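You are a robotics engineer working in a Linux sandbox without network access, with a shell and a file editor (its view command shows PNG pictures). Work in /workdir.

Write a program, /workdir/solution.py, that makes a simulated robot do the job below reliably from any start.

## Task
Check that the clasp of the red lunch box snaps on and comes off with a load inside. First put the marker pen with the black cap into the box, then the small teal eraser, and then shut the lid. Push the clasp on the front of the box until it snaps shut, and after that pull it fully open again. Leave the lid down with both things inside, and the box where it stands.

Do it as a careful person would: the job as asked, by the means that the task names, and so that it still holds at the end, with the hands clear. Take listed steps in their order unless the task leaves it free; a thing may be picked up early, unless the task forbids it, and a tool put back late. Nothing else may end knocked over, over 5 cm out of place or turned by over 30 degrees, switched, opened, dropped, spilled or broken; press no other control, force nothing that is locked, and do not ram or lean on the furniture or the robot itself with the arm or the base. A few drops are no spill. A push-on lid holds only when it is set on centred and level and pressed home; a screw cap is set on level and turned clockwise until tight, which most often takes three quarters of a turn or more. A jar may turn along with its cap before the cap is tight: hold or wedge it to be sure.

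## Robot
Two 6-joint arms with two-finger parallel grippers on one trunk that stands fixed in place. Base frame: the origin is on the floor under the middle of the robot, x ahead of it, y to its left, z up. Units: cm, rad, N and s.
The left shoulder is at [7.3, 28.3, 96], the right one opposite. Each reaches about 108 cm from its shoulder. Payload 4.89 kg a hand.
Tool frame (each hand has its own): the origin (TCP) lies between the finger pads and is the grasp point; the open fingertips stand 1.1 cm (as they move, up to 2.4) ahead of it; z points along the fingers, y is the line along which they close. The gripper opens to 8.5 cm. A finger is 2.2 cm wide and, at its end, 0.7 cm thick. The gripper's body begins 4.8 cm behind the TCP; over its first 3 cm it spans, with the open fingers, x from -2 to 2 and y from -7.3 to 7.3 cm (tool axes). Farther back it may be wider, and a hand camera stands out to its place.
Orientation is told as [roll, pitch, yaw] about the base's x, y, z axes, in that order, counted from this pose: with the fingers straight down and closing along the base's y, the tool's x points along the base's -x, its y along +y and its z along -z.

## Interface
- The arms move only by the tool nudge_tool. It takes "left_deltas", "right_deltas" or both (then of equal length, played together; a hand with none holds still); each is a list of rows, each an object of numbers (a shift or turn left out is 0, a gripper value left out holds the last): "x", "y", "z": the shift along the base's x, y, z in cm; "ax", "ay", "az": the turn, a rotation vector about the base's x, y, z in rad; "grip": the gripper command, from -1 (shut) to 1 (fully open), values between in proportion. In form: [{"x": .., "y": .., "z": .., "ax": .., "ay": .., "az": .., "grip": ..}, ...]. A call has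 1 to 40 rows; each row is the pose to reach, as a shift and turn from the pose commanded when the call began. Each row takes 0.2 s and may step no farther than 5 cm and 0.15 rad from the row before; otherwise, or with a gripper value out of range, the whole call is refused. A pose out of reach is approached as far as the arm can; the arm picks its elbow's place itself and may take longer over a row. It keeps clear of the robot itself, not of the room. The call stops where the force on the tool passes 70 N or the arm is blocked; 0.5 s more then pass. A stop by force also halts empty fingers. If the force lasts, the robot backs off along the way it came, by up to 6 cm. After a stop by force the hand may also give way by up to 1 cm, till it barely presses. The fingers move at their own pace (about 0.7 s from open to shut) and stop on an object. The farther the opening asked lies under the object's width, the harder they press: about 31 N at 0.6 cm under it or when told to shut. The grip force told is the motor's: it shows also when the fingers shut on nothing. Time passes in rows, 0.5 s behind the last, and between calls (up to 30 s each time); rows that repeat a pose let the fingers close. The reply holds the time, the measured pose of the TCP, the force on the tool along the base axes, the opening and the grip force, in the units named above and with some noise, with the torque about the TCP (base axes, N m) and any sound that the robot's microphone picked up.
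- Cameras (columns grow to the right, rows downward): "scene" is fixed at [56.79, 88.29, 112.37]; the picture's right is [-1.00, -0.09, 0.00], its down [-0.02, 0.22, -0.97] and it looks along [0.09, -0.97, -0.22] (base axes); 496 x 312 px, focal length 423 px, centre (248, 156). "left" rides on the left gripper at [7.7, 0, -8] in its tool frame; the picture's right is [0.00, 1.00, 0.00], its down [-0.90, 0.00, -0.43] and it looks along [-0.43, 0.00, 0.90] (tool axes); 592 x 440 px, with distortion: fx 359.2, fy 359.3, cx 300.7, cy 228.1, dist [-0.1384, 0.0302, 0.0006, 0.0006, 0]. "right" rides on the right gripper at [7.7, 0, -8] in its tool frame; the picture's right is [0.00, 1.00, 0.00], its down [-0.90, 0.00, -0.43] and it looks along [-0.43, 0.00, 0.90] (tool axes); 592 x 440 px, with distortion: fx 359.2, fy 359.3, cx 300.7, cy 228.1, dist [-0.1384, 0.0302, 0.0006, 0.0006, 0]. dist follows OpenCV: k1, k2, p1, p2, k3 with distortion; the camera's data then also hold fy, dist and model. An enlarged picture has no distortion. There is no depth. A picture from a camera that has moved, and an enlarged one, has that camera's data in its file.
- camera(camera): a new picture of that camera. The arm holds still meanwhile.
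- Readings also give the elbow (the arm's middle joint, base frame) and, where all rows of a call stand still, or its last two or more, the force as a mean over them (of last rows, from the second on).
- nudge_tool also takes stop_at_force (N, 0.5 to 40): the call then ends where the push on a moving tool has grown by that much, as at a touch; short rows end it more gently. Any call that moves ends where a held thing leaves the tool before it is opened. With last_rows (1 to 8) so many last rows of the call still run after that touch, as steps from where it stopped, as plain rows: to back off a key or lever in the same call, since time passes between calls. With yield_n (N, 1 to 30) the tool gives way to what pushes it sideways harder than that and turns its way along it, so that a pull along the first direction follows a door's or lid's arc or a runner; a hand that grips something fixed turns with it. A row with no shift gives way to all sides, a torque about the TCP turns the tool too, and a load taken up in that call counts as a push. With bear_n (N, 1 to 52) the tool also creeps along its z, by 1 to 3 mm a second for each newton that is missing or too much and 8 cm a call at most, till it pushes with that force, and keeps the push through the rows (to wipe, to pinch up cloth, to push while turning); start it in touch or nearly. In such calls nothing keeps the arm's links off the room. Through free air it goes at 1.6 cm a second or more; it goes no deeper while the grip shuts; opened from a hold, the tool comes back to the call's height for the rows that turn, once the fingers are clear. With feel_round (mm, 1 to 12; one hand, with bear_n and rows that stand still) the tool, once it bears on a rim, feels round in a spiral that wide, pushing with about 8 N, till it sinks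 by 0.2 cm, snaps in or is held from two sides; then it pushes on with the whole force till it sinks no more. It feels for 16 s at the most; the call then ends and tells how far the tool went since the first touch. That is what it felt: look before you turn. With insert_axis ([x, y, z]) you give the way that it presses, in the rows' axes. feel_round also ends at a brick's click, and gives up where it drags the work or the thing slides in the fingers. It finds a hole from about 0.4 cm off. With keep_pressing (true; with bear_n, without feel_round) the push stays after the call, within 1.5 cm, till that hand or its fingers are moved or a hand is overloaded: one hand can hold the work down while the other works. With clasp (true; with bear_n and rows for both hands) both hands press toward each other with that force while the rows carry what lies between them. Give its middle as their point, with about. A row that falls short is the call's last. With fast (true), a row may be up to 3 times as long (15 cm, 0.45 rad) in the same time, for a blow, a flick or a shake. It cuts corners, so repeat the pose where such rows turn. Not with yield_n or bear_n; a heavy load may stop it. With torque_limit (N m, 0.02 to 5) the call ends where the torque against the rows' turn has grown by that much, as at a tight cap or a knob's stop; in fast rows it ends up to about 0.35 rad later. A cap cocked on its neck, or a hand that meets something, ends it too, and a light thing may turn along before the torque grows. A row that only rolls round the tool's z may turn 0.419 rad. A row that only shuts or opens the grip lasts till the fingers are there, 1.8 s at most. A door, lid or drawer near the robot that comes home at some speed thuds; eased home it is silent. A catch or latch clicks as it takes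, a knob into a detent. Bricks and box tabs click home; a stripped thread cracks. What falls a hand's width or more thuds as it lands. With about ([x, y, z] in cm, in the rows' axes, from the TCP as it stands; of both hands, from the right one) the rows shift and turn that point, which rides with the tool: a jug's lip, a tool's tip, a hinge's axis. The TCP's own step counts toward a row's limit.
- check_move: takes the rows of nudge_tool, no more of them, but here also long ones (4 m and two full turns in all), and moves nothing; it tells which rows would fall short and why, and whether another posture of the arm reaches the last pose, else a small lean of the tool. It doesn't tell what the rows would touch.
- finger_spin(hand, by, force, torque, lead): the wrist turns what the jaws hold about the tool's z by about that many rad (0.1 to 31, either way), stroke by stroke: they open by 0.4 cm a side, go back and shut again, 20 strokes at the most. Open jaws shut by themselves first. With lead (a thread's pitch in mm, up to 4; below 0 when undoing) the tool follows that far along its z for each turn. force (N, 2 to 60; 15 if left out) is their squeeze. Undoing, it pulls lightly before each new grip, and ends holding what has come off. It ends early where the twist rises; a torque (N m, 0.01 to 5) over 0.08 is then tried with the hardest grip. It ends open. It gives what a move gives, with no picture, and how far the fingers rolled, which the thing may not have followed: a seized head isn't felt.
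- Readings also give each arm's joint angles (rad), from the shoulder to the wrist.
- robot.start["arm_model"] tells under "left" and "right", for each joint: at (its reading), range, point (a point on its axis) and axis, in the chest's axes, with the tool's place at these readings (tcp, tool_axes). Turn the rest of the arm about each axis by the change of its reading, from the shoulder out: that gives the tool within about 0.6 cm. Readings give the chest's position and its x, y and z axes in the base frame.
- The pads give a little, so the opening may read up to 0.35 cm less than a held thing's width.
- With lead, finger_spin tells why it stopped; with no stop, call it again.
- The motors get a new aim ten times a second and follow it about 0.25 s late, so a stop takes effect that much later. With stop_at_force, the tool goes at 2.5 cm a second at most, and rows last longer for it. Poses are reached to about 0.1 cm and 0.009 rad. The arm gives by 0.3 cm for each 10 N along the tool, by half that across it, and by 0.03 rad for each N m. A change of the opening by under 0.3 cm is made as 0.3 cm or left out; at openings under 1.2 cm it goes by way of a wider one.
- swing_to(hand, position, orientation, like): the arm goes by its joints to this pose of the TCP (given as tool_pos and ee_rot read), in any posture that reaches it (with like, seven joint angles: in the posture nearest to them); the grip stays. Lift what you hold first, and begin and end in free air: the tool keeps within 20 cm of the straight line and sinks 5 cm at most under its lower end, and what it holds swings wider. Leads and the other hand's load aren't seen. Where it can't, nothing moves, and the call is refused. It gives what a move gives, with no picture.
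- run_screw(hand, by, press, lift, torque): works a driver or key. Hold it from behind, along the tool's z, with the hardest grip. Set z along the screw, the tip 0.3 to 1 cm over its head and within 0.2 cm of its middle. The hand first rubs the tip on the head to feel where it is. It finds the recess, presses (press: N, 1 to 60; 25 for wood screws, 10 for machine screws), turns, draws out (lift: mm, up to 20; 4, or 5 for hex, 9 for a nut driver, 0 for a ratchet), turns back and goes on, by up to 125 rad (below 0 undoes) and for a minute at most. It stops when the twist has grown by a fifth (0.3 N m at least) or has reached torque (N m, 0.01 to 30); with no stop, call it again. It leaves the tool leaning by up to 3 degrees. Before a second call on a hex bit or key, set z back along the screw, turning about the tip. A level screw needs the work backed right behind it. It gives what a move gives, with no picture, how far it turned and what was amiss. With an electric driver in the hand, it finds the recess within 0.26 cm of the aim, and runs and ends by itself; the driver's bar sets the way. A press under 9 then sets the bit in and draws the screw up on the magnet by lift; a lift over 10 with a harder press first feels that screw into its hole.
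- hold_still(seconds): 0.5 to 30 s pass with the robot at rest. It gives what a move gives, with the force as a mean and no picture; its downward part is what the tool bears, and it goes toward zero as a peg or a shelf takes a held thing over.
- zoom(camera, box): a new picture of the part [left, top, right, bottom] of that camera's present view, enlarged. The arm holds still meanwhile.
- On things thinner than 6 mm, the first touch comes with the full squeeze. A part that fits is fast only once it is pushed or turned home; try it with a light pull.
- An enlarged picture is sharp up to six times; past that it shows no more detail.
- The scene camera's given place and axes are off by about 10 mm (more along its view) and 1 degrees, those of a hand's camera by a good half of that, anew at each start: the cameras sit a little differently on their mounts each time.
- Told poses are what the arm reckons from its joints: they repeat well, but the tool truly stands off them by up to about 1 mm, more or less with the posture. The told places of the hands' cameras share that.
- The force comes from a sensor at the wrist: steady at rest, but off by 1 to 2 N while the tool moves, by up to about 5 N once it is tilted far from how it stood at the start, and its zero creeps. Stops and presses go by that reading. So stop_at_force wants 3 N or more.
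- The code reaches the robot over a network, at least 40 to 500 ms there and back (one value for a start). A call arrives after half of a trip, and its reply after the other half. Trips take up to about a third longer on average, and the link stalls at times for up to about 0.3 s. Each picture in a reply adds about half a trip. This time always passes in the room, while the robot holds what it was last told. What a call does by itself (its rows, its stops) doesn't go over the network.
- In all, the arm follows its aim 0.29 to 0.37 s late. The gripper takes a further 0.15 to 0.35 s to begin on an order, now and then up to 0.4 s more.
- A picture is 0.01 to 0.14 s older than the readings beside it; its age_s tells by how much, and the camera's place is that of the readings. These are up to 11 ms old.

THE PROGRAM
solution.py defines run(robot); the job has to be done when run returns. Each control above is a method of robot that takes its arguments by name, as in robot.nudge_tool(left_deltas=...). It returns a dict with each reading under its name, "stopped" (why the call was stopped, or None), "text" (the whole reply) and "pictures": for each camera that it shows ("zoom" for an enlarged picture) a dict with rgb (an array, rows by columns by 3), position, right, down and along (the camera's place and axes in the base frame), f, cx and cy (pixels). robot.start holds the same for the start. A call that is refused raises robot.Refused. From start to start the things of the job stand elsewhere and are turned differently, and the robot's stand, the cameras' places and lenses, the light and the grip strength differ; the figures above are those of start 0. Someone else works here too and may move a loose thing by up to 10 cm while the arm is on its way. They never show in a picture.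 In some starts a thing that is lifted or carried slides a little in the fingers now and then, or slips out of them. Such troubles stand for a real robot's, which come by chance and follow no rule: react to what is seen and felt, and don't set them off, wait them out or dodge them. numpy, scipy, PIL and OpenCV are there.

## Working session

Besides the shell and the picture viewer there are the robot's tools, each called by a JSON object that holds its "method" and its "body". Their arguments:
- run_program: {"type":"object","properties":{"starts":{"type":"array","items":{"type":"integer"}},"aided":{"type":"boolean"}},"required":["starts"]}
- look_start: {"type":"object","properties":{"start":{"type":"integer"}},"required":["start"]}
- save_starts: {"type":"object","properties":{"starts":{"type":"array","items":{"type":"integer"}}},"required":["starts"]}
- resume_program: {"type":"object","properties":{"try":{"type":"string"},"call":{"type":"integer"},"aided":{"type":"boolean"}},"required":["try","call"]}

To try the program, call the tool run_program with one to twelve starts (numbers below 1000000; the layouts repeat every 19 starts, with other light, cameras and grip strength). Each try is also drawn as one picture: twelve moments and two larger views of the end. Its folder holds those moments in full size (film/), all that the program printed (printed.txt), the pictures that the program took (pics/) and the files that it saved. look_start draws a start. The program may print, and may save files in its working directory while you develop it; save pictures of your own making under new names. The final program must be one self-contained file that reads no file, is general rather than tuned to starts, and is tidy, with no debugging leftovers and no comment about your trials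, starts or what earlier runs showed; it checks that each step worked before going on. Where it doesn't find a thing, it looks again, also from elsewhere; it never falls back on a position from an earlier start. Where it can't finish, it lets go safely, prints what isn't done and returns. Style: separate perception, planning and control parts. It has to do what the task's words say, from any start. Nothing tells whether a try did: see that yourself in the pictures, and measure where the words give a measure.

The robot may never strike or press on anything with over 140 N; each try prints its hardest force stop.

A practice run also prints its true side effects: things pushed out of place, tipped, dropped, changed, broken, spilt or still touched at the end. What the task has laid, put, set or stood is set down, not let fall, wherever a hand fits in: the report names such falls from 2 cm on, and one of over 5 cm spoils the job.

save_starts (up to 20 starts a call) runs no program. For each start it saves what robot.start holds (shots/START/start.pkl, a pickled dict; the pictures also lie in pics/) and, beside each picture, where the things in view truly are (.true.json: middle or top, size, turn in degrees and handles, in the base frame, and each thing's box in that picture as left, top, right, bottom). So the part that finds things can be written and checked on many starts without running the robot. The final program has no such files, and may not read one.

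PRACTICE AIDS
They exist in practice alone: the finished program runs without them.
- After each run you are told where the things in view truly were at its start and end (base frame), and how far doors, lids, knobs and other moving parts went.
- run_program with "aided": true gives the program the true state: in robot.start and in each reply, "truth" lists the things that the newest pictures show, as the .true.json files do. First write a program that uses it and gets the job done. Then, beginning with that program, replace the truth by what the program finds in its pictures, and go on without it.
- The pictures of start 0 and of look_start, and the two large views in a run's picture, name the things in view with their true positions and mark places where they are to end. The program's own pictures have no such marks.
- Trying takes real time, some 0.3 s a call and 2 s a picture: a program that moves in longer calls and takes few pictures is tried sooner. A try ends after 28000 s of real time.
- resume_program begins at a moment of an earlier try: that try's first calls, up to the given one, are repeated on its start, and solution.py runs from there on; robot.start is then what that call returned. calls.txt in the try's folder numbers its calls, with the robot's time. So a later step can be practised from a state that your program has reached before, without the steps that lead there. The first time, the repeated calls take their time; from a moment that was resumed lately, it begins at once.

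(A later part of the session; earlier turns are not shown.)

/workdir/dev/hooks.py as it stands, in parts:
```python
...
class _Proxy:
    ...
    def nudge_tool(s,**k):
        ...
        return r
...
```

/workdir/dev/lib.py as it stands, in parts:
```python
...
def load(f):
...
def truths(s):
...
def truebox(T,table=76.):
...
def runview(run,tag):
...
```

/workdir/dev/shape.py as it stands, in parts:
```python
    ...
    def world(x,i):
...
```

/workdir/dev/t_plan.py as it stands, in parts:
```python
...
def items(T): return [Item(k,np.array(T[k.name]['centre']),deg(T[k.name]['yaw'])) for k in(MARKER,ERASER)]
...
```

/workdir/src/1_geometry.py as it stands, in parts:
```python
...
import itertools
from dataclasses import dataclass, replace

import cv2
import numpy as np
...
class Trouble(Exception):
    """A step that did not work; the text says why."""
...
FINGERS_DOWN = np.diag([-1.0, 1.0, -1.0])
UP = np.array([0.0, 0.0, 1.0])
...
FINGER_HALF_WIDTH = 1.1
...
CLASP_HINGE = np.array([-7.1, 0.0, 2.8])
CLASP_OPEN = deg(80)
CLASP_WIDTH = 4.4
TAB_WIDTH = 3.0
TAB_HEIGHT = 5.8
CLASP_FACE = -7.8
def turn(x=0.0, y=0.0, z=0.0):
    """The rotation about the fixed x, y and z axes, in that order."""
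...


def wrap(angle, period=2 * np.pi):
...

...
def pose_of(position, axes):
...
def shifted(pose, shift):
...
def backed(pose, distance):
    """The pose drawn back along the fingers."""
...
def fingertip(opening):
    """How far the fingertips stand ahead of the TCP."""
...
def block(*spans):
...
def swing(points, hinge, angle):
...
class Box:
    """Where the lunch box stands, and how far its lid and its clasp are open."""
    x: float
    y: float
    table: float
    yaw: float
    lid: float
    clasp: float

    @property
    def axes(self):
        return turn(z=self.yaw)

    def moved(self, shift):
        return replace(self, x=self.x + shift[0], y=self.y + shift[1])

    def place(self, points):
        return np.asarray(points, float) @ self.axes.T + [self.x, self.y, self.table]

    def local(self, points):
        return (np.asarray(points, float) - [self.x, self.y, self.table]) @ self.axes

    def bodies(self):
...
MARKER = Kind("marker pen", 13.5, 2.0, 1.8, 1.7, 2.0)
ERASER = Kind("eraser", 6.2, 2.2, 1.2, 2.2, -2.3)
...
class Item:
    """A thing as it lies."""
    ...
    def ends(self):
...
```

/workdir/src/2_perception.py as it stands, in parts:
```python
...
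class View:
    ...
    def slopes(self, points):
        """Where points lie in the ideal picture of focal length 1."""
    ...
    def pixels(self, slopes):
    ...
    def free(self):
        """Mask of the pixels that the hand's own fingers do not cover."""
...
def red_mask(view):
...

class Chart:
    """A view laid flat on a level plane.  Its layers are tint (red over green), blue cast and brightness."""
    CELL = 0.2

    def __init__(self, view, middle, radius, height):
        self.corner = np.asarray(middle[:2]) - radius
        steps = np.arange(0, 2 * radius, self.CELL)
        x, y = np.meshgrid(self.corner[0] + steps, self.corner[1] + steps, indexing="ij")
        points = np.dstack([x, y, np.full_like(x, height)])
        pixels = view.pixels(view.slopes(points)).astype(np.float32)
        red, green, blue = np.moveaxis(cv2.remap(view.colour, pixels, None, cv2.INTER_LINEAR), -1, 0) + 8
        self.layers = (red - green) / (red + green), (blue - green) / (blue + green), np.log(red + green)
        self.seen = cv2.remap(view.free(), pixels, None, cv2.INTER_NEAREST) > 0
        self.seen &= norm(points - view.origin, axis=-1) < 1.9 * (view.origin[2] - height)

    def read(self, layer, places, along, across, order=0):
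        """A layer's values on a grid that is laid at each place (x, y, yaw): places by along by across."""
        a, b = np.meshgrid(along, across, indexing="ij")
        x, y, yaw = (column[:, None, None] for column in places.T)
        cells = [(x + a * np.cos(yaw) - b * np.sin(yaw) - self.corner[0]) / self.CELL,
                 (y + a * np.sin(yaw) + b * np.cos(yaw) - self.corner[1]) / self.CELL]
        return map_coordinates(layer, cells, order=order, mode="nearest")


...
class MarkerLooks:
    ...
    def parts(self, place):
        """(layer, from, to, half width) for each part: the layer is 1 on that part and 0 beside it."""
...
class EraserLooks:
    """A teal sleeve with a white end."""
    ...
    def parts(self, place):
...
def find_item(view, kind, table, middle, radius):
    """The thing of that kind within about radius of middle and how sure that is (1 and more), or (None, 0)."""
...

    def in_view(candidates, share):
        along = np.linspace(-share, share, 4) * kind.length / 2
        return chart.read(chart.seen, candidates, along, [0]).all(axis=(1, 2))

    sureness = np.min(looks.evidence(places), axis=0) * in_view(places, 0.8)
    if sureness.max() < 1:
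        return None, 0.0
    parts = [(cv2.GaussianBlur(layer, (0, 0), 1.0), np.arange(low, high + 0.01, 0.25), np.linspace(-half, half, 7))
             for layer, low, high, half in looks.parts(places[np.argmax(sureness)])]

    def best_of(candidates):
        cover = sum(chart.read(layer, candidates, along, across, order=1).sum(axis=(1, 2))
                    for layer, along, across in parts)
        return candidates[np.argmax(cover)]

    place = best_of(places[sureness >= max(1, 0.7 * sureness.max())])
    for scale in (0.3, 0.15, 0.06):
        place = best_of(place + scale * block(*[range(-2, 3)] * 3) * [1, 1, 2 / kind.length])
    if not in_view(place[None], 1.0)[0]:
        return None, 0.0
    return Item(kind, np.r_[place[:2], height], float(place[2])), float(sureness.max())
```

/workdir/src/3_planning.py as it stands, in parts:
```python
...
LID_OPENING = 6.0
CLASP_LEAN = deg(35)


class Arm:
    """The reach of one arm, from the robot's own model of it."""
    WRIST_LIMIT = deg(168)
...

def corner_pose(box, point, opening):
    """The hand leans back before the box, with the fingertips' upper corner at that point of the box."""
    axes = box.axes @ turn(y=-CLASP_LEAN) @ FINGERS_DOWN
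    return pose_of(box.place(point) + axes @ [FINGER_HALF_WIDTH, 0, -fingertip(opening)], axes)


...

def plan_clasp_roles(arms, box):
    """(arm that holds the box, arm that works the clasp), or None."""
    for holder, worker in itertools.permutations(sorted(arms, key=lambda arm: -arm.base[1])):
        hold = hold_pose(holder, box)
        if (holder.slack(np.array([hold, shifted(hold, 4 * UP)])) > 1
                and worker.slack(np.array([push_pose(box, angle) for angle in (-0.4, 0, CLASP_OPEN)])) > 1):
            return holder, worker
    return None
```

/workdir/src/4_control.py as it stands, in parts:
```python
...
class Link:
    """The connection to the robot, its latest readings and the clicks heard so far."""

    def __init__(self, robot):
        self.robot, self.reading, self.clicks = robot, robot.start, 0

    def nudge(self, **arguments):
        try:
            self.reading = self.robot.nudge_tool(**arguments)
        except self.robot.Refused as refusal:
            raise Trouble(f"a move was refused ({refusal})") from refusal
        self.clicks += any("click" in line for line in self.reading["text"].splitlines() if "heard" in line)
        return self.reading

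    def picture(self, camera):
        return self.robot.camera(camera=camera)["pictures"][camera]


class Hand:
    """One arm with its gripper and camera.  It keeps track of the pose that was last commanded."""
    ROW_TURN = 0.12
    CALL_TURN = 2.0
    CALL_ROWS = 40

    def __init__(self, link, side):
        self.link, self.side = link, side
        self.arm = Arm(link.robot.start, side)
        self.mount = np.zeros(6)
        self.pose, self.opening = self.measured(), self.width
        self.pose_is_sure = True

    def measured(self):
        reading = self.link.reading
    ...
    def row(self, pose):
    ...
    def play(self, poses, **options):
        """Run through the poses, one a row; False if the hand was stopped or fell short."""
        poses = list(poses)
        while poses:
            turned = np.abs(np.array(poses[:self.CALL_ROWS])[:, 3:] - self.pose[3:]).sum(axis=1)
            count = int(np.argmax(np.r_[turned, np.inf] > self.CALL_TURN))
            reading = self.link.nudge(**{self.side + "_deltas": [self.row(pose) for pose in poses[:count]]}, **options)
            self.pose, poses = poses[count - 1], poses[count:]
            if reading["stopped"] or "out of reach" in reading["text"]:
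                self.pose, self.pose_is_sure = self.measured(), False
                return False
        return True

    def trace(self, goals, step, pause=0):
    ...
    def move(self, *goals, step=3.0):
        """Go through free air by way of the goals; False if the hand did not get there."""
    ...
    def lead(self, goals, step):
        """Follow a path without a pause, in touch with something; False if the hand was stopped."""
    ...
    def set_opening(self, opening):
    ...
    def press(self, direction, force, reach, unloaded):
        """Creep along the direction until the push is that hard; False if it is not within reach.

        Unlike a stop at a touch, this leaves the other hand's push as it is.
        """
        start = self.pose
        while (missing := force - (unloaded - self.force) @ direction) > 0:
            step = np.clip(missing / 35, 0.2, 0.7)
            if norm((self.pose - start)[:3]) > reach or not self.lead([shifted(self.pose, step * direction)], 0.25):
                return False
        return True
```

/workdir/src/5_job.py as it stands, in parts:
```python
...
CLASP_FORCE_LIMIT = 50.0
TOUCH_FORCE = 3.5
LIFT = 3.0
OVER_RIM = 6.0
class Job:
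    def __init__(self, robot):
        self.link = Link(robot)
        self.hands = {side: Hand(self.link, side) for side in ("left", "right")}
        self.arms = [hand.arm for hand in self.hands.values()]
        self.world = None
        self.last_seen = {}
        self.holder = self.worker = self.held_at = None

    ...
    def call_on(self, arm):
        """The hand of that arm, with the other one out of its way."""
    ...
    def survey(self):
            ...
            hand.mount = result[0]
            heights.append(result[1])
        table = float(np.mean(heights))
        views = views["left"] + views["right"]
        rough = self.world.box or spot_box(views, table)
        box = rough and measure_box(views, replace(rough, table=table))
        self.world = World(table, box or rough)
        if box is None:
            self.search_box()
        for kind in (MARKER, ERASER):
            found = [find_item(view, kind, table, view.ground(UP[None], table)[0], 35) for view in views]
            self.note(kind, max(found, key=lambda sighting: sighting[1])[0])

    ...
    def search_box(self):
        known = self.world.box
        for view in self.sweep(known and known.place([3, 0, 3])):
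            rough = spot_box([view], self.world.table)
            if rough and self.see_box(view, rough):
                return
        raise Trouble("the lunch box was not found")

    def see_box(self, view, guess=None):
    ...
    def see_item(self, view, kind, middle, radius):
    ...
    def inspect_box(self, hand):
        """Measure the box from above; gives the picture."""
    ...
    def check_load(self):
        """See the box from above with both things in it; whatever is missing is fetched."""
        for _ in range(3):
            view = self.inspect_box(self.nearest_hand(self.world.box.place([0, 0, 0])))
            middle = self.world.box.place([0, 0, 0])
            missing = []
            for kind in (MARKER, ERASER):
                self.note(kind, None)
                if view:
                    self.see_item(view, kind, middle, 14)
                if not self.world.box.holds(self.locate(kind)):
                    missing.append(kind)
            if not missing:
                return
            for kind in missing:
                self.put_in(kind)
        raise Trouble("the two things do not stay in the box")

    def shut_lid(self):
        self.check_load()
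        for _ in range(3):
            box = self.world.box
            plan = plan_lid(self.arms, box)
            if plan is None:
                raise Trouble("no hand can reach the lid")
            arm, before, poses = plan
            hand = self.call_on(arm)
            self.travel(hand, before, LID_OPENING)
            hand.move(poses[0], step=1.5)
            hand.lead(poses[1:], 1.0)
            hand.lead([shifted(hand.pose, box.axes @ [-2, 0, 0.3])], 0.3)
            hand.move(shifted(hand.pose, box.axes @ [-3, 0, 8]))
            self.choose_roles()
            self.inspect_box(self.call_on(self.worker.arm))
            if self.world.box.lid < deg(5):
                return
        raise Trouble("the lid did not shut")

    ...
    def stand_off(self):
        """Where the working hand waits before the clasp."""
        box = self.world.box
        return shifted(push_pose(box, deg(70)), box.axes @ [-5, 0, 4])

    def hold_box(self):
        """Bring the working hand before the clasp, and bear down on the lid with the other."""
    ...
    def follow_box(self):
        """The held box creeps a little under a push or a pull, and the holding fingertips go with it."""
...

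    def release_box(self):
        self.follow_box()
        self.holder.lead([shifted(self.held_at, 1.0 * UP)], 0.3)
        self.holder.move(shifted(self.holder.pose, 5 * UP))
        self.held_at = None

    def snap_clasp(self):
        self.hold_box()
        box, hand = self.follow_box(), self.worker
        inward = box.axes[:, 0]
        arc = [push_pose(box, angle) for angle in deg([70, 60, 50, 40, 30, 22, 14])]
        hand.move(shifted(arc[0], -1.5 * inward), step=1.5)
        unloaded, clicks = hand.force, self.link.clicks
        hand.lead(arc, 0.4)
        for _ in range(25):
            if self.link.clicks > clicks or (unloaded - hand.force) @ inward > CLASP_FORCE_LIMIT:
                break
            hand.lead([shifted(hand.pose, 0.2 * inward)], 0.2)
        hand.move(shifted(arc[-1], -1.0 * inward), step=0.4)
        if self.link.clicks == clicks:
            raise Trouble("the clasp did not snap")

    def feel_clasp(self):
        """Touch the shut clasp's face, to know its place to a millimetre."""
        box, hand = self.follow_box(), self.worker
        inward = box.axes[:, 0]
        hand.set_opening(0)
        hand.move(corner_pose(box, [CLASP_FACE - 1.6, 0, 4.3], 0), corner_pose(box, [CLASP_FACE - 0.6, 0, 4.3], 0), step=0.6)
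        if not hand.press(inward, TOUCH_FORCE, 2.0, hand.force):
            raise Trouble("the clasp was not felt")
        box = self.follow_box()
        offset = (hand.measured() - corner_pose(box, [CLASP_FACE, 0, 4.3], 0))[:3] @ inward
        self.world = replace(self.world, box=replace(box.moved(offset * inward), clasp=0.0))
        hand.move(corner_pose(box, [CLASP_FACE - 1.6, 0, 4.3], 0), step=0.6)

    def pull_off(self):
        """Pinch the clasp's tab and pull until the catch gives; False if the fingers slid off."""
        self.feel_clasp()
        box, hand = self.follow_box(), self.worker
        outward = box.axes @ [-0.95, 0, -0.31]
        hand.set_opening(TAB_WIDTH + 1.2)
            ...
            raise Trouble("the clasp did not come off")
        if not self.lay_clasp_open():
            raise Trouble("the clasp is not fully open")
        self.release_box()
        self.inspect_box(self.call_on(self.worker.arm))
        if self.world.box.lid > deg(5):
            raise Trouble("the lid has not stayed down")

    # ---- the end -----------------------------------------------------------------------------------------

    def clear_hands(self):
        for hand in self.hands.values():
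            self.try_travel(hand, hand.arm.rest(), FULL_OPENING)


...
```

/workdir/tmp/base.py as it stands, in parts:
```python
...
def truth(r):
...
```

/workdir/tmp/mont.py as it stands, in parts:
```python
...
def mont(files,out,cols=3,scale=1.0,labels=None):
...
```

```bash
cd /workdir; python - <<'EOF'
import re
p='src/3_planning.py'; s=open(p).read()
a=s.index('def corner_pose'); b=s.index('def plan_clasp_roles')
s=s[:a]+'''def on_clasp(u, z, angle):
    """Where a point of the shut clasp lies when the clasp is open by that angle."""
    return swing(np.array([u, 0, z]), CLASP_HINGE, -angle)


def leaning_pose(box, point, spot, lean=CLASP_LEAN):
    """The hand leans back before the box, with that spot of the tool's frame at that point of the box."""
    axes = box.axes @ turn(y=-lean) @ FINGERS_DOWN
    return pose_of(box.place(point) - axes @ spot, axes)


def push_pose(box, angle):
    """The back of the shut fingers lies against the clasp's tab."""
    return leaning_pose(box, on_clasp(CLASP_FACE - 0.25, TAB_HEIGHT, angle), UPPER_CORNER - [0, 0, 0.7])


def face_pose(box, gap):
    """The shut fingertips stand that far before the middle of the shut clasp."""
    return leaning_pose(box, on_clasp(CLASP_FACE - gap, 4.3, 0), UPPER_CORNER)


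def pinch_pose(box, angle):
    """The fingertips' upper corners lie at the sides of the tab."""
    return leaning_pose(box, on_clasp(CLASP_FACE - 0.35, TAB_HEIGHT, angle) + [0.2, 0, 0.03], UPPER_CORNER)


def thumb_pose(box, angle, depth=0.0):
    """The shut fingertips' lower corner lies on top of the tab, or bears on it by that depth."""
    return leaning_pose(box, on_clasp(CLASP_FACE - 0.05, TAB_HEIGHT + 0.1 - depth, angle), LOWER_CORNER, THUMB_LEAN)


def stop_pose(box):
    """The shut fingertips' lower corner rests on the free end of the fully open clasp."""
    return leaning_pose(box, on_clasp(CLASP_FACE + 0.4, 5.6, CLASP_OPEN), LOWER_CORNER)


'''+s[b:]
s=s.replace('''CLASP_LEAN = deg(35)
''','''CLASP_LEAN = deg(35)
THUMB_LEAN = deg(48)
UPPER_CORNER = np.array([-FINGER_HALF_WIDTH, 0, fingertip(0)])
LOWER_CORNER = np.array([FINGER_HALF_WIDTH, 0, fingertip(0)])
''')
open(p,'w').write(s)

p='src/2_perception.py'; s=open(p).read()
s=s.replace('''class Chart:''','''def clasp_stands_out(view, box):
    """Whether the clasp's red is seen where its end lies when it is open."""
    points = box.place(swing(block((CLASP_FACE + 0.3,), (-1.2, 0, 1.2), (4.9, 5.3)), CLASP_HINGE, -CLASP_OPEN))
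    return map_coordinates(red_mask(view), view.pixels(view.slopes(points)).T[::-1], order=0).mean() > 0.4


class Chart:''')
open(p,'w').write(s)

p='src/4_control.py'; s=open(p).read()
s=s.replace('''    """The connection to the robot, its latest readings and the clicks heard so far."""

    def __init__(self, robot):
        self.robot, self.reading, self.clicks = robot, robot.start, 0

    def nudge(self, **arguments):
        try:
            self.reading = self.robot.nudge_tool(**arguments)
        except self.robot.Refused as refusal:
            raise Trouble(f"a move was refused ({refusal})") from refusal
        self.clicks += any("click" in line for line in self.reading["text"].splitlines() if "heard" in line)
        return self.reading
''','''    """The connection to the robot: its hands, its latest readings and the clicks heard so far."""

    def __init__(self, robot):
        self.robot, self.reading, self.clicks = robot, robot.start, 0
        self.hands = {side: Hand(self, side) for side in ("left", "right")}

    def nudge(self, **arguments):
        """False if the move was stopped or fell short; both hands then go on from where they stand."""
        try:
            self.reading = self.robot.nudge_tool(**arguments)
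        except self.robot.Refused as refusal:
            raise Trouble(f"a move was refused ({refusal})") from refusal
        text = self.reading["text"]
        self.clicks += any("click" in line for line in text.splitlines() if "heard" in line)
        if self.reading["stopped"] or "out of reach" in text:
            for hand in self.hands.values():
                hand.pose, hand.pose_is_sure = hand.measured(), False
            return False
        return True
''')
s=s.replace('''            reading = self.link.nudge(**{self.side + "_deltas": [self.row(pose) for pose in poses[:count]]}, **options)
            self.pose, poses = poses[count - 1], poses[count:]
            if reading["stopped"] or "out of reach" in reading["text"]:
                self.pose, self.pose_is_sure = self.measured(), False
                return False
        return True
''','''            if not self.link.nudge(**{self.side + "_deltas": [self.row(pose) for pose in poses[:count]]}, **options):
                return False
            self.pose, poses = poses[count - 1], poses[count:]
        return True
''')
s=s.replace('''    @property
    def force(self):''','''    @property
    def squeeze(self):
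        return float(self.link.reading[self.side + "_grasp_force"])

    @property
    def force(self):''')
open(p,'w').write(s)

p='src/5_job.py'; s=open(p).read()
s=s.replace('''        self.hands = {side: Hand(self.link, side) for side in ("left", "right")}
''','''        self.hands = self.link.hands
''')
s=s.replace('''            if rough and self.see_box(view, rough):
                return
''','''            if rough and self.see_box(view, rough):
                return view
''')
s=s.replace('''        self.search_box()
        return None
''','''        return self.search_box()
''')
s=s.replace('''                if view:
                    self.see_item(view, kind, middle, 14)
''','''                self.see_item(view, kind, middle, 14)
''')
a=s.index('    def release_box'); b=s.index('    # ---- the end')
s=s[:a]+'''    def release_box(self):
        """Take the working hand off the clasp, then the holding hand off the lid."""
        self.worker.move(shifted(self.worker.pose, self.follow_box().axes @ [-3, 0, 2]), step=0.8)
        self.holder.lead([shifted(self.held_at, 1.0 * UP)], 0.3)
        self.holder.move(shifted(self.holder.pose, 5 * UP))
        self.held_at = None

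    def raise_clasp(self):
        """Hold the box and swing the clasp up to its catch; gives the force reading of the free hand."""
        self.hold_box()
        box, hand = self.follow_box(), self.worker
        arc = [push_pose(box, angle) for angle in deg([80, 70, 60, 50, 40, 30, 22, 14])]
        hand.move(shifted(arc[0], -1.5 * box.axes[:, 0]), step=1.5)
        unloaded = hand.force
        hand.lead(arc, 0.4)
        return unloaded

    def snap_clasp(self):
        hand = self.worker
        for _ in range(3):
            clicks = self.link.clicks
            unloaded, inward = self.raise_clasp(), self.world.box.axes[:, 0]
            for _ in range(25):
                if self.link.clicks > clicks or (unloaded - hand.force) @ inward > CLASP_FORCE_LIMIT:
                    break
                hand.lead([shifted(hand.pose, 0.2 * inward)], 0.2)
            if self.link.clicks > clicks:
                return
            self.open_clasp()
        raise Trouble("the clasp did not snap")

    def feel_clasp(self):
        """Touch the shut clasp's face, to know its place to a millimetre; False if it is not felt."""
        box, hand = self.follow_box(), self.worker
        inward = box.axes[:, 0]
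        hand.move(shifted(push_pose(box, 0), -1.8 * inward), face_pose(box, 1.6), face_pose(box, 0.6), step=0.5)
        felt = hand.press(inward, TOUCH_FORCE, 2.0, hand.force)
        if felt:
            offset = (hand.measured() - face_pose(self.follow_box(), 0))[:3] @ inward
            self.world = replace(self.world, box=self.world.box.moved(offset * inward))
        hand.move(face_pose(self.world.box, 1.6), step=0.6)
        return felt

    def pinch_off(self):
        """Pinch the clasp's tab and pull it open; False if the catch takes more than the fingers can hold."""
        box, hand = self.follow_box(), self.worker
        outward = box.axes @ [-0.95, 0, -0.31]
        hand.set_opening(TAB_WIDTH + 1.2)
        hand.move(shifted(pinch_pose(box, 0), -1.2 * box.axes[:, 0]), pinch_pose(box, 0), step=0.5)
        unloaded, gave = hand.force, False
        hand.set_opening(0)
        for _ in range(25):
            if abs(hand.width - TAB_WIDTH) > 0.6 or (unloaded - hand.force) @ outward > PINCH_HOLD * hand.squeeze:
                break
            way = (hand.measured() - pinch_pose(self.follow_box(), 0))[:3] @ outward
            if way > 0.5:
                angles = np.linspace(way / CLASP_RADIUS, deg(70), 6)[1:]
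                gave = hand.lead([pinch_pose(self.world.box, angle) for angle in angles], 0.25)
                break
            hand.lead([shifted(hand.pose, 0.2 * outward)], 0.2)
        hand.lead([hand.measured()], 0.3)
        hand.set_opening(CLASP_WIDTH + 1.4)
        hand.move(backed(hand.pose, 3), step=0.8)
        hand.set_opening(0)
        return gave

    def thumb_off(self, drag):
        """Bear on the tab with the fingertips and draw it open; drag is the ratio of the pull to the bearing."""
        box, hand = self.follow_box(), self.worker
        outward, start = -box.axes[:, 0], thumb_pose(box, 0)
        hand.move(shifted(start, 1.5 * outward + UP), shifted(start, 0.5 * UP), step=0.8)
        unloaded, gave = hand.force, False
        hand.press(-UP, TOUCH_FORCE, 1.5, unloaded)
        for bearing in np.arange(10, THUMB_FORCE_LIMIT, 4):
            hand.lean(bearing * (drag * outward - UP), unloaded)
            if (hand.measured() - thumb_pose(self.follow_box(), 0))[:3] @ outward > 0.65:
                gave = hand.lead([thumb_pose(self.world.box, deg(angle), depth)
                                  for angle, depth in ((30, 0.3), (42, 0.3), (54, 0.25), (62, 0.15), (70, 0.0))], 0.25)
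                break
        hand.lead([hand.measured()], 0.3)
        hand.move(shifted(hand.pose, outward + 1.5 * UP), step=0.6)
        return gave

    def lay_clasp_open(self):
        """Lead the loose clasp down to its stop; True if the stop is felt where it should be."""
        hand, stop = self.worker, stop_pose(self.follow_box())
        hand.move(shifted(stop, 3.0 * UP), step=0.8)
        unloaded = hand.force
        hand.lead([shifted(stop, 0.6 * UP)], 0.25)
        felt = hand.press(-UP, TOUCH_FORCE, 1.6, unloaded) and abs(hand.measured()[2] - stop[2]) < 0.6
        hand.move(shifted(stop, 1.5 * UP), step=0.8)
        return felt

    def open_clasp(self):
        for take_off in (self.pinch_off, partial(self.thumb_off, 0.38), partial(self.thumb_off, 0.25)):
            if self.held_at is None:
                self.raise_clasp()
            at_stop = self.feel_clasp() and take_off() and self.lay_clasp_open()
            self.release_box()
            view = self.inspect_box(self.call_on(self.worker.arm))
            if self.world.box.lid > LID_SHUT:
                raise Trouble("the lid has not stayed down")
            if at_stop and clasp_stands_out(view, self.world.box):
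                return
        raise Trouble("the clasp did not come fully open")

'''+s[b:]
s=s.replace("if self.world.box.lid < deg(5):","if self.world.box.lid <= LID_SHUT:")
s=s.replace('''TOUCH_FORCE = 3.5
''','''THUMB_FORCE_LIMIT = 56.0
PINCH_HOLD = 0.55
TOUCH_FORCE = 3.5
LID_SHUT = deg(5)
''')
s=s.replace("push_pose(box, deg(70)), box.axes @ [-5, 0, 4])","push_pose(box, CLASP_OPEN), box.axes @ [-5, 0, 4])")
open(p,'w').write(s)

p='src/4_control.py'; s=open(p).read()
s=s.replace('''            step = np.clip(missing / 35, 0.2, 0.7)
''','''            step = np.clip(missing / self.STIFFNESS, 0.2, 0.7)
''')
s=s.replace('''    CALL_ROWS = 40
''','''    CALL_ROWS = 40
    STIFFNESS = 30.0
''')
s=s.rstrip('\n')+'''

    def lean(self, push, unloaded):
        """Take one small step toward pushing with that force vector."""
        missing = push - (unloaded - self.force)
        self.lead([shifted(self.pose, np.clip(missing / self.STIFFNESS, -0.3, 0.3))], 0.3)


'''
open(p,'w').write(s)
p='src/1_geometry.py'; s=open(p).read()
s=s.replace('''from dataclasses import dataclass, replace
''','''from dataclasses import dataclass, replace
from functools import partial
''').replace('''CLASP_WIDTH = 4.4
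''','''CLASP_WIDTH = 4.4
CLASP_RADIUS = 3.1
''')
open(p,'w').write(s)
EOF
./build.sh; cat dev/lib.py; cat dev/t_ev.py; cat dev/t_plan.py; cat dev/events.py
```

```text
1553 solution.py
import glob,pickle,sys,time,json
sys.path.insert(0,'/workdir/tmp')
from mont import mont
exec(''.join(open(f).read() for f in sorted(glob.glob('/workdir/src/[0-9]*.py'))))
np.set_printoptions(suppress=True,linewidth=220,precision=2)
def load(f):
    p=pickle.load(open(f,'rb')); h=p['hand']; r=p['read']
    return View(p,np.r_[r[h+'_tool_pos'],r[h+'_ee_rot']],r[h+'_grip_width'])
def startview(S,h): return View(S['pictures'][h],np.r_[S[h+'_tool_pos'],S[h+'_ee_rot']],8.5)
def truths(s):
    return {t['name']:t for t in json.load(open(f'/workdir/shots/{s%19}/pics/000_scene.true.json'))['things']}
def truebox(T,table=76.):
    ax=T['lunch box lid']['axis']
    return Box(*T['lunch box']['centre'][:2],table,float(np.arctan2(-ax[0],ax[1])),deg(T['lunch box lid']['now']),deg(T.get('lunch box clasp',{'now':70})['now']))
def berr(b,t): return None if b is None else np.array([b.x-t.x,b.y-t.y,np.degrees(b.yaw-t.yaw),np.degrees(b.lid-t.lid)])
def runview(run,tag):
    p=pickle.load(open(f'/workdir/runs/{run}/{tag}.pkl','rb')); v=View(p['picture'],p['pose'],p['opening']); v.set_mount(p['mount']); v.truth=p['truth']; v.who=p['who']; v.side=p['side']; return v
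def runarms(run):
    st=pickle.load(open(f'/workdir/runs/{run}/start.pkl','rb')); return [Arm(st,s) for s in('left','right')]
exec(open('/workdir/dev/lib.py').read())
mounts=pickle.load(open('dev/mounts.pkl','rb'))
K=[MARKER,ERASER][int(sys.argv[1])];TR=[];FA=[];ims=[]
for d in sorted(glob.glob('runs/008_start*')):
    s=int(d.split('start')[1]); S=pickle.load(open(d+'/start.pkl','rb')); T=truths(s)
    for h in('left','right'):
      for k,v in enumerate([startview(S,h)]+[load(f'{d}/c_{h}{k}.pkl') for k in range(3)]+([load(f) for f in glob.glob(f'{d}/{K.name[:3]}.pkl')] if h=='right' else [])):
        v.set_mount(mounts[d,h][:6]); table=mounts[d,h][6]
        it,su=find_item(v,K,table,[75,0],42)
        t=T[K.name]
        ch=Chart(v,[75,0],49,table+K.height/2); L=LOOKS[K](ch)
        if it is not None:
            e=norm(it.centre[:2]-t['centre'][:2]); pl=np.array([[*it.centre[:2],it.yaw]])
            near=pl+0.2*block(*[range(-2,3)]*3)*[1,1,.15]; E=np.array(L.evidence(near)); ev=E[:,np.argmax(E.min(0))]
            if e<1.2: TR.append(np.r_[ev,h=='left',k,(it.centre-t['centre'])@turn(z=deg(t['yaw'])),np.degrees(wrap(it.yaw-deg(t['yaw'])))])
            else:
                print('false',s,h,k,round(su,2),ev,it.centre); im=v.rgb.copy(); a,b=v.pixels(v.slopes(it.ends())).astype(int)
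                cv2.circle(im,tuple(a.tolist()),8,(0,255,0),1); cv2.circle(im,tuple(b.tolist()),8,(255,255,0),1); ims.append(im)
        elif h=='right': print('miss',s,h,k,su)
TR=np.array(TR); n=len(ev); print(len(TR)); print(np.percentile(TR[:,:n],[0,5,50],axis=0))
for m,name in((TR[:,n+1]==4,'hover'),((TR[:,n]==0)&(TR[:,n+1]<4),'right'),(TR[:,n]==1,'left')): print(name,np.percentile(TR[m][:,[n+2,n+3,n+5]],[0,50,100],axis=0).T)
if ims: mont(ims[:12],'tmp/a.png',4,0.6)
exec(open('/workdir/dev/lib.py').read())
rng=np.random.default_rng(0)
def items(T): return [Item(k,np.array(T[k.name]['centre']),deg(T[k.name]['yaw'])) for k in(MARKER,ERASER)]
for s in range(19):
    S=pickle.load(open(f'shots/{s}/start.pkl','rb')); T=truths(s); box=truebox(T); arms=[Arm(S,h) for h in('left','right')]
    I=items(T); W=World(76.,box,tuple(I)); o=[]
    for it in I:
        t=time.time(); p=plan_transfer(W,arms,it); t=time.time()-t
        if p is None: o.append('NONE'); continue
        w=W.without(it.kind); L=load_spheres(it,p.grasp)
        r1=plan_route(W,p.arm,p.arm.rest(),backed(p.grasp,LOOK_BACK),PICK_OPENING)
        r2=plan_route(w,p.arm,shifted(p.grasp,3.5*UP),shifted(p.place,6.5*UP),it.kind.waist,L)
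        o.append(f"{p.arm.side[0]} p{np.degrees(p.pitch):.0f} g{np.degrees(p.grasp[3:]).round()} pl{np.degrees(p.place[3:]).round()} {box.local(p.target.centre)[:2]} c{p.cost:.1f} r{r1 and len(r1)} {r2 and [round(float(x[2]-76)) for x in r2]} {t:.1f}s")
        W=replace(w,items=w.items+(p.target,))
    l=plan_lid(arms,box); c=plan_clasp_roles(arms,box)
    print(s,' | '.join(o),l and (l[0].side[0],round(np.degrees(l[1][3]))),c and c[0].side[0])
"""events.py run-glob: slips, moved things, clasp forces"""
import sys,glob,re,numpy as np
for d in sorted(sum((glob.glob('/workdir/runs/'+g) for g in sys.argv[1:]),[]),key=lambda d:(d.split('_')[0],int(d.split('start')[-1]))):
    pos={}; ev=[]; push=pull=0; w=9
    for l in open(d+'/log.txt'):
        m=re.match(r'(\d+) t\d+ (\S+) ([lr]) (\d+) \[([^]]*)\] F \[([^]]*)\] w (\S+)',l)
        n=l.split()[0] if l.strip() else ''
        held=bool(m) and 0.5<float(m[7])<2.7 and ' g ' in l
        for k,c,y,t in re.findall(r'(mar|era|lun)=\(\[([^]]*)\], (\S+), (\d+)\)',l):
            c=np.array(eval(c)); 
            if k in pos and m and not held and np.linalg.norm(c-pos[k])>1.0: ev.append(f"{n}:{m[2].split('<')[0]}<{m[2].split('<')[1][:7]} {k} {'SLIP' if 'left the tool' in l else 'moved'} {np.round(c-pos[k],1).tolist()} tilt{t} tcpz{eval(m[5])[2]:.0f}")
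            pos[k]=c
        if m:
            F=eval(m[6])
            if 'snap_clasp' in m[2] and 'hold_box' not in m[2]: push=max(push,-F[0])
            if 'pull_off' in m[2]: pull=max(pull,F[0])
        if 'Traceback' in l or 'NO ROUTE' in l or 'the hardest' in l and not any('hardest' in e for e in ev): ev.append(n+' '+('hardest' if 'hardest' in l else l[:30].strip()))
    print(d.split('/')[-1],f'push {push:.0f} pull {pull:.0f}','; '.join(ev))
```

```bash
cd /workdir; cat > tmp/a.py <<'EOF'
exec(open('/workdir/dev/lib.py').read())
v=runview('015_start10','v037l'); t=v.truth['eraser']; print(t)
it,su=find_item(v,ERASER,76,np.array(t['centre']),14); print(it,su)
ch=Chart(v,t['centre'],8,76.6); L=EraserLooks(ch)
pl=np.r_[t['centre'][:2],deg(t['yaw'])]
P=L.parts(pl)
ims=[cv2.resize(v.rgb,None,fx=1,fy=1)]
for l in (P[0][0],P[1][0]): ims.append(cv2.resize(np.dstack([l*255]*3).astype(np.uint8),(440,440),interpolation=cv2.INTER_NEAREST))
cv2.imwrite('tmp/a.png',np.hstack(ims)[...,::-1])
EOF
python tmp/a.py
```

```text
{'name': 'eraser', 'centre': [64.7, -12.9, 76.6], 'size': [6.2, 2.2, 1.2], 'yaw': -65.0, 'tilt': 0, 'foot_top_z': [76.0, 77.2]}
Item(kind=Kind(name='eraser', length=6.2, width=2.2, height=1.2, waist=2.2, berth=-2.3), centre=array([ 62.98, -11.44,  76.6 ]), yaw=2.627671297346333) 1.9873095750808716
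```

View /workdir/tmp/a.png

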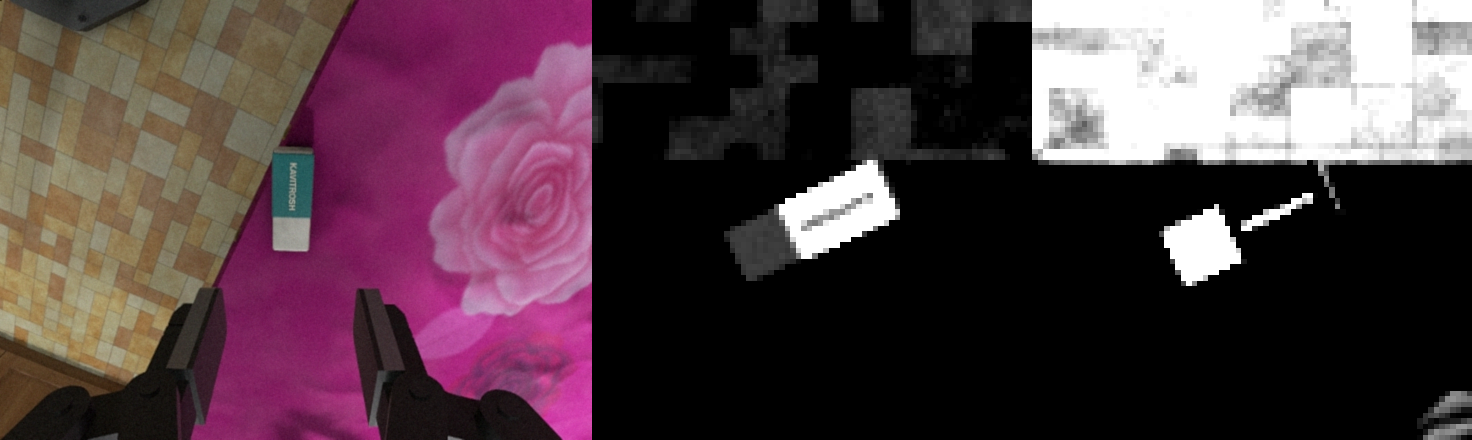

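```bash
cd /workdir; cat > dev/t_items.py <<'EOF'
"""item detector on all saved views of aided runs"""
exec(open('/workdir/dev/lib.py').read())
from multiprocessing import Pool
def one(f):
    run,tag=f.split('/')[-2],f.split('/')[-1][:-4]
    v=runview(run,tag); out=[]
    if not np.any(v.told_origin!=v.origin) or 'lunch box' not in v.truth or 'lunch box lid' not in v.truth: return out
    if v.truth['lunch box lid']['now']<100: return out
    for K in(MARKER,ERASER):
        t=v.truth.get(K.name)
        if not t or t['centre'][2]>77.6 or t.get('tilt',0)>5 and K is ERASER: continue
        c=np.array(t['centre']); it0=Item(K,c,deg(t['yaw']))
        px=v.pixels(v.slopes(np.linspace(*it0.ends(),5))); fr=v.free(); H,W=fr.shape
        if not all(25<x<W-25 and 25<y<H-25 and fr[int(y),int(x)] for x,y in px): continue
        inbox=c[2]-76-K.height/2>0.2
        it,su=find_item(v,K,76+0.4*inbox,c+[3,-2,0],14)
        e=None if it is None else np.r_[((it.centre-c)@turn(z=deg(t['yaw'])))[:2],np.degrees(wrap(it.yaw-deg(t['yaw'])))]
        out.append((run,tag,K.name,inbox,v.who,su,e))
    return out
fs=sorted(sum((glob.glob(f'/workdir/runs/{g}/v*.pkl') for g in sys.argv[1:]),[]))
with Pool(2) as p: R=sum(p.map(one,fs),[])
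for name in('marker pen','eraser'):
  for inbox in(False,True):
    r=[x for x in R if x[2]==name and x[3]==inbox]; E=np.array([x[6] for x in r if x[6] is not None])
    print(name,'inbox' if inbox else 'table',len(r),'missed',len(r)-len(E),'|err| pct50/95/100',np.percentile(np.abs(E),[50,95,100],axis=0).T.round(2).tolist(),'sure min/5%',np.percentile([x[5] for x in r if x[6] is not None],[0,5]))
    for x in r:
        if x[6] is None or norm(x[6][:2])>0.8 or abs(x[6][2])>6: print('   ',x[0],x[1],x[4][:30],round(x[5],2),x[6])
EOF
ls runs | sed 's/_.*//' | uniq -c | tr '\n' ' '; time python dev/t_items.py '01[2345]*'
```

```text
      1 002       1 003       1 004       1 005       3 006       1 007      12 008       2 009       2 010       1 011       6 012       1 013       1 014      12 015       1 016       1 017       1 018 marker pen table 30 missed 0 |err| pct50/95/100 [[0.3, 0.59, 0.62], [0.11, 0.21, 0.24], [0.53, 1.26, 1.51]] sure min/5% [1.52 1.73]
marker pen inbox 37 missed 2 |err| pct50/95/100 [[0.15, 0.6, 0.68], [0.15, 0.25, 0.29], [0.49, 0.84, 1.0]] sure min/5% [1.2  1.57]
    012_start1 v047r _v<look<lay_down 0.0 None
    015_start8 v041l _v<look<lay_down 0.0 None
eraser table 41 missed 1 |err| pct50/95/100 [[0.24, 1.98, 2.03], [0.08, 0.93, 0.93], [0.77, 142.23, 144.45]] sure min/5% [1.82 1.88]
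    012_start7 v022r _v<look<pick_up 0.0 None
    015_start10 v037l _v<look<pick_up 1.99 [  -2.03   -0.9  -144.45]
    015_start10 v041l _v<look<pick_up 1.99 [  -1.98   -0.93 -142.23]
    015_start10 v045l _v<look<pick_up 1.99 [  -2.03   -0.9  -142.23]
    015_start10 v049l _v<look<pick_up 1.98 [  -1.98   -0.93 -142.23]
    015_start10 v053l _v<look<pick_up 1.99 [  -1.98   -0.93 -142.23]
eraser inbox 32 missed 0 |err| pct50/95/100 [[0.15, 0.38, 0.45], [0.08, 0.19, 0.29], [0.44, 1.66, 2.11]] sure min/5% [1.84 1.85]
real	0m6.045s
user	0m9.934s
sys	0m0.787s
```

```bash
cd /workdir; python - <<'EOF'
p='src/2_perception.py'; s=open(p).read()
s=s.replace('''    parts = [(cv2.GaussianBlur(layer, (0, 0), 1.0), np.arange(low, high + 0.01, 0.25), np.linspace(-half, half, 7))
             for layer, low, high, half in looks.parts(places[np.argmax(sureness)])]

    def best_of(candidates):
        cover = sum(chart.read(layer, candidates, along, across, order=1).sum(axis=(1, 2))
                    for layer, along, across in parts)
        return candidates[np.argmax(cover)]
''','''    parts = [(cv2.GaussianBlur(layer, (0, 0), 1.0), np.arange(low, high + 0.01, 0.25), half)
             for layer, low, high, half in looks.parts(places[np.argmax(sureness)])]

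    def best_of(candidates):
        """The place at which the parts are best covered, and least is covered beside them."""
        score = 0
        for layer, along, half in parts:
            on, beside = (chart.read(layer, candidates, along, across, order=1).mean(axis=2).sum(axis=1)
                          for across in (np.linspace(-half, half, 7), [-half - 0.8, half + 0.8]))
            score = score + on - 0.6 * beside
        return candidates[np.argmax(score)]
''')
open(p,'w').write(s)
EOF
python dev/t_items.py '01[2345]*'; python dev/t_ev.py 0; python dev/t_ev.py 1
cat > tmp/a.py <<'EOF'
exec(open('/workdir/dev/lib.py').read())
ims=[runview(r,t).rgb for r,t in(('012_start1','v047r'),('015_start8','v041l'),('012_start7','v022r'))]
mont(ims,'tmp/a.png',3,0.8)
EOF
python tmp/a.py
```

```text
marker pen table 30 missed 0 |err| pct50/95/100 [[0.3, 0.59, 0.62], [0.11, 0.21, 0.24], [0.64, 1.26, 1.51]] sure min/5% [1.52 1.73]
marker pen inbox 37 missed 1 |err| pct50/95/100 [[0.15, 0.6, 0.68], [0.14, 0.25, 0.29], [0.48, 0.83, 1.0]] sure min/5% [1.2  1.58]
    012_start1 v047r _v<look<lay_down 0.0 None
eraser table 41 missed 1 |err| pct50/95/100 [[0.22, 0.42, 0.48], [0.06, 0.25, 0.4], [0.56, 1.67, 1.89]] sure min/5% [1.82 1.88]
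    012_start7 v022r _v<look<pick_up 0.0 None
eraser inbox 32 missed 0 |err| pct50/95/100 [[0.15, 0.38, 0.45], [0.08, 0.19, 0.29], [0.44, 1.66, 2.11]] sure min/5% [1.84 1.85]
68
[[1.79 1.88 1.63 1.1  1.91]
 [1.83 1.9  1.85 1.8  2.25]
 [1.95 1.97 1.93 1.95 3.48]]
hover [[-0.46 -0.24  0.39]
 [ 0.04  0.12  0.19]
 [-1.51 -0.36  0.22]]
right [[-0.77 -0.16  0.57]
 [-0.2   0.13  0.45]
 [-1.76 -0.75  0.22]]
left [[-0.76 -0.07  0.9 ]
 [-0.48  0.09  0.53]
 [-2.27 -0.47 -0.04]]
miss 17 right 1 0.0
miss 18 right 3 0.0
miss 3 right 1 0.0
miss 8 right 2 0.0
miss 9 right 3 0.0
63
[[1.18 1.75 1.63 1.26 1.41]
 [1.37 1.81 1.87 1.86 3.59]
 [2.25 1.97 1.96 2.5  5.47]]
hover [[-0.26  0.24  0.34]
 [-0.06  0.    0.04]
 [-0.66  0.34  1.44]]
right [[-0.35  0.13  0.84]
 [-0.52 -0.02  0.23]
 [-4.11  0.12  2.56]]
left [[-0.73 -0.26  0.34]
 [-0.58 -0.2   0.21]
 [-7.15 -1.56  4.14]]
```

View /workdir/tmp/a.png

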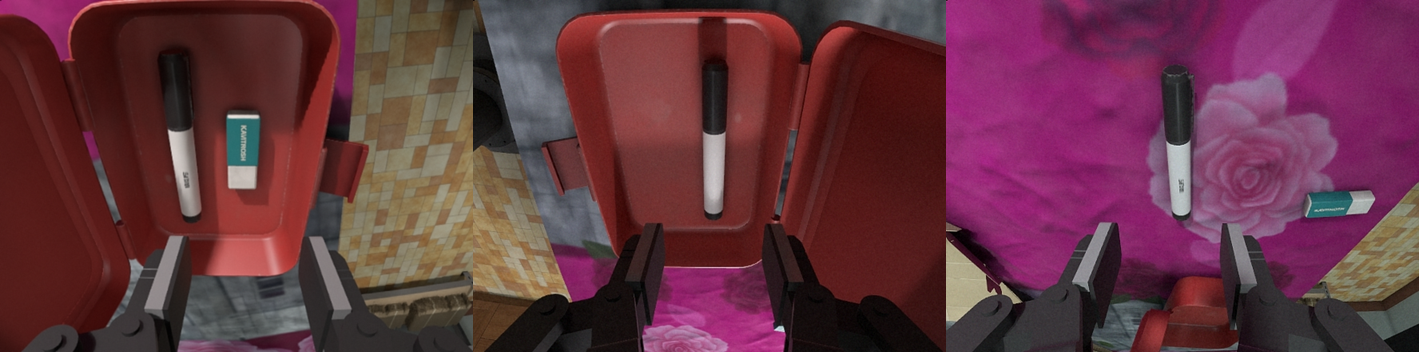

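```bash
cd /workdir; python dev/events.py '01[2345]*' | cut -c1-260; cat > tmp/a.py <<'EOF'
exec(open('/workdir/dev/lib.py').read())
for s in range(19):
    T=truths(s); b=truebox(T)
    print(s,np.r_[b.x,b.y,np.degrees(b.yaw)].round(),*[np.r_[T[k]['centre'][:2],T[k]['yaw']].round() for k in('marker pen','eraser')],'local',*[b.local(T[k]['centre'])[:2].round() for k in('marker pen','eraser')], pickle.load(open(f'shots/{s}/start.pkl','rb'))['chest position'])
T=truths(0)
for n,t in T.items():
    if 'flap' not in n and 'tab' not in n and 'wall' not in n: print(n,t.get('centre'),t.get('size'))
EOF
python tmp/a.py
```

```text
012_start0 push 11 pull 14 23:feel<pick_up mar moved [5.4, -2.2, 0.0] tilt144 tcpz78
012_start1 push 8 pull 12 
012_start3 push 14 pull 17 27:move<lay_dow mar SLIP [-5.5, 11.1, -3.0] tilt0 tcpz87; 35:feel<pick_up mar moved [-3.6, -5.4, -0.1] tilt179 tcpz80; 62:move<lay_dow era SLIP [2.5, 7.9, -3.0] tilt0 tcpz83; 88:lead<shut_li mar moved [5.7, -0.4, -0.1] tilt162 tcpz85
012_start5 push 9 pull 26 100 hardest
012_start6 push 17 pull 19 
012_start7 push 12 pull 30 56:lead<shut_li mar moved [5.6, -0.5, -0.1] tilt162 tcpz85; 56:lead<shut_li lun moved [2.3, -0.3, 0.0] tilt0 tcpz85; 56:lead<shut_li era moved [3.0, -0.3, 0.0] tilt0 tcpz85
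0 [ 76.  22. -10.] [84. -9. 56.] [ 68. -14. 170.] local [ 13. -29.] [ -2. -36.] [-0.0, 0.0, 95.99]
1 [73. 22. -9.] [  83.   -7. -109.] [ 69. -23.  64.] local [ 14. -27.] [  2. -45.] [0.01, 0.01, 96.0]
2 [76. 33.  5.] [ 80. -11. 158.] [ 68.  -9. -24.] local [  0. -44.] [-11. -42.] [0.01, -0.0, 95.99]
3 [80.  8. -4.] [ 85. -20. 124.] [ 66. -30. -78.] local [  7. -27.] [-12. -39.] [0.01, 0.0, 96.0]
4 [70. 15. -0.] [ 78. -22.   8.] [ 67. -26.  91.] local [  8. -37.] [ -3. -41.] [-0.01, 0.01, 95.99]
5 [68. 23.  6.] [  72.  -13. -162.] [ 76. -24.  33.] local [  0. -36.] [  3. -48.] [-0.01, 0.01, 95.99]
6 [70. 15. -0.] [ 72. -18. -18.] [  66.   -6. -108.] local [  2. -33.] [ -4. -22.] [0.02, -0.0, 96.0]
7 [78. 17. -6.] [ 85. -14. -82.] [  70.  -10. -169.] local [ 10. -30.] [ -5. -27.] [-0.0, 0.0, 96.0]
8 [73. 31.  6.] [ 77. -17. 167.] [90.  4. 73.] local [ -2. -47.] [ 14. -28.] [0.01, -0.02, 96.01]
9 [66. 30.  9.] [ 73. -13. -69.] [83.  5. 98.] local [  0. -43.] [ 12. -27.] [-0.0, -0.0, 96.02]
10 [74. 28.  8.] [ 80. -12.  89.] [ 65. -13. -65.] local [  0. -41.] [-15. -40.] [0.0, 0.01, 95.99]
11 [70. 20. -0.] [ 77. -16.  84.] [ 62. -12.  70.] local [  7. -36.] [ -8. -32.] [-0.01, 0.0, 96.01]
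12 [78. 22. -1.] [ 79. -11. -40.] [ 88.  -0. 137.] local [  2. -33.] [ 10. -22.] [0.01, -0.02, 95.99]
13 [76. 14.  1.] [ 83. -20. -90.] [ 78. -25.  89.] local [  7. -35.] [  2. -39.] [0.01, 0.0, 95.99]
14 [ 72.  20. -12.] [ 78. -15. -90.] [ 73. -22. -57.] local [ 13. -33.] [  9. -41.] [-0.01, -0.0, 96.0]
15 [70. 18.  2.] [  75.   -8. -178.] [87. -4. 67.] local [  5. -26.] [ 17. -22.] [0.01, -0.01, 96.01]
16 [ 75.  25. -12.] [ 84. -14.  88.] [  70.  -14. -167.] local [ 17. -37.] [  4. -39.] [0.02, -0.01, 95.99]
17 [65. 12. 13.] [  74.  -21. -150.] [  62.  -28. -132.] local [  2. -34.] [-12. -38.] [-0.0, -0.0, 96.01]
18 [67. 24. -3.] [ 77. -17. 176.] [82. 12. 61.] local [ 12. -40.] [ 16. -11.] [-0.02, 0.0, 96.0]
marker pen [83.6, -9.1, 76.9] [13.5, 2.0, 1.8]
lunch box [76.1, 21.5, 78.1] [21.0, 13.8, 4.3]
eraser [68.1, -13.6, 76.6] [6.2, 2.2, 1.2]
lunch box lid [87.1, 19.5, 87.0] None
lunch box clasp [67.5, 23.1, 78.8] NoneTraceback (most recent call last):
  File "/workdir/dev/events.py", line 5, in <module>
    for l in open(d+'/log.txt'):
             ~~~~^^^^^^^^^^^^^^
FileNotFoundError: [Errno 2] No such file or directory: '/workdir/runs/013_start7/log.txt'
```

```bash
cd /workdir; python dev/events.py '015*' | cut -c1-260; cat > tmp/a.py <<'EOF'
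exec(open('/workdir/dev/lib.py').read())
ims=[cv2.imread(f'shots/{s}/pics/000_scene.png')[...,::-1] for s in (0,3,8,12,17,18)]
mont(ims,'tmp/a.png',3,1.0)
EOF
python tmp/a.py
```

```text
015_start8 push 4 pull 9 22:feel<pick_up mar moved [1.4, 2.4, -0.1] tilt146 tcpz80
015_start9 push 15 pull 17 
015_start10 push 0 pull 0 
015_start11 push 7 pull 10 
015_start12 push 17 pull 17 27:move<lay_dow mar SLIP [-3.7, 8.1, -3.0] tilt0 tcpz85
015_start13 push 7 pull 10 
015_start14 push 11 pull 17 
015_start15 push 9 pull 11 
015_start16 push 10 pull 15 
015_start17 push 6 pull 5 24:feel<pick_up mar moved [5.9, -6.9, 0.0] tilt144 tcpz78
015_start18 push 0 pull 0 
015_start22 push 13 pull 17 
```

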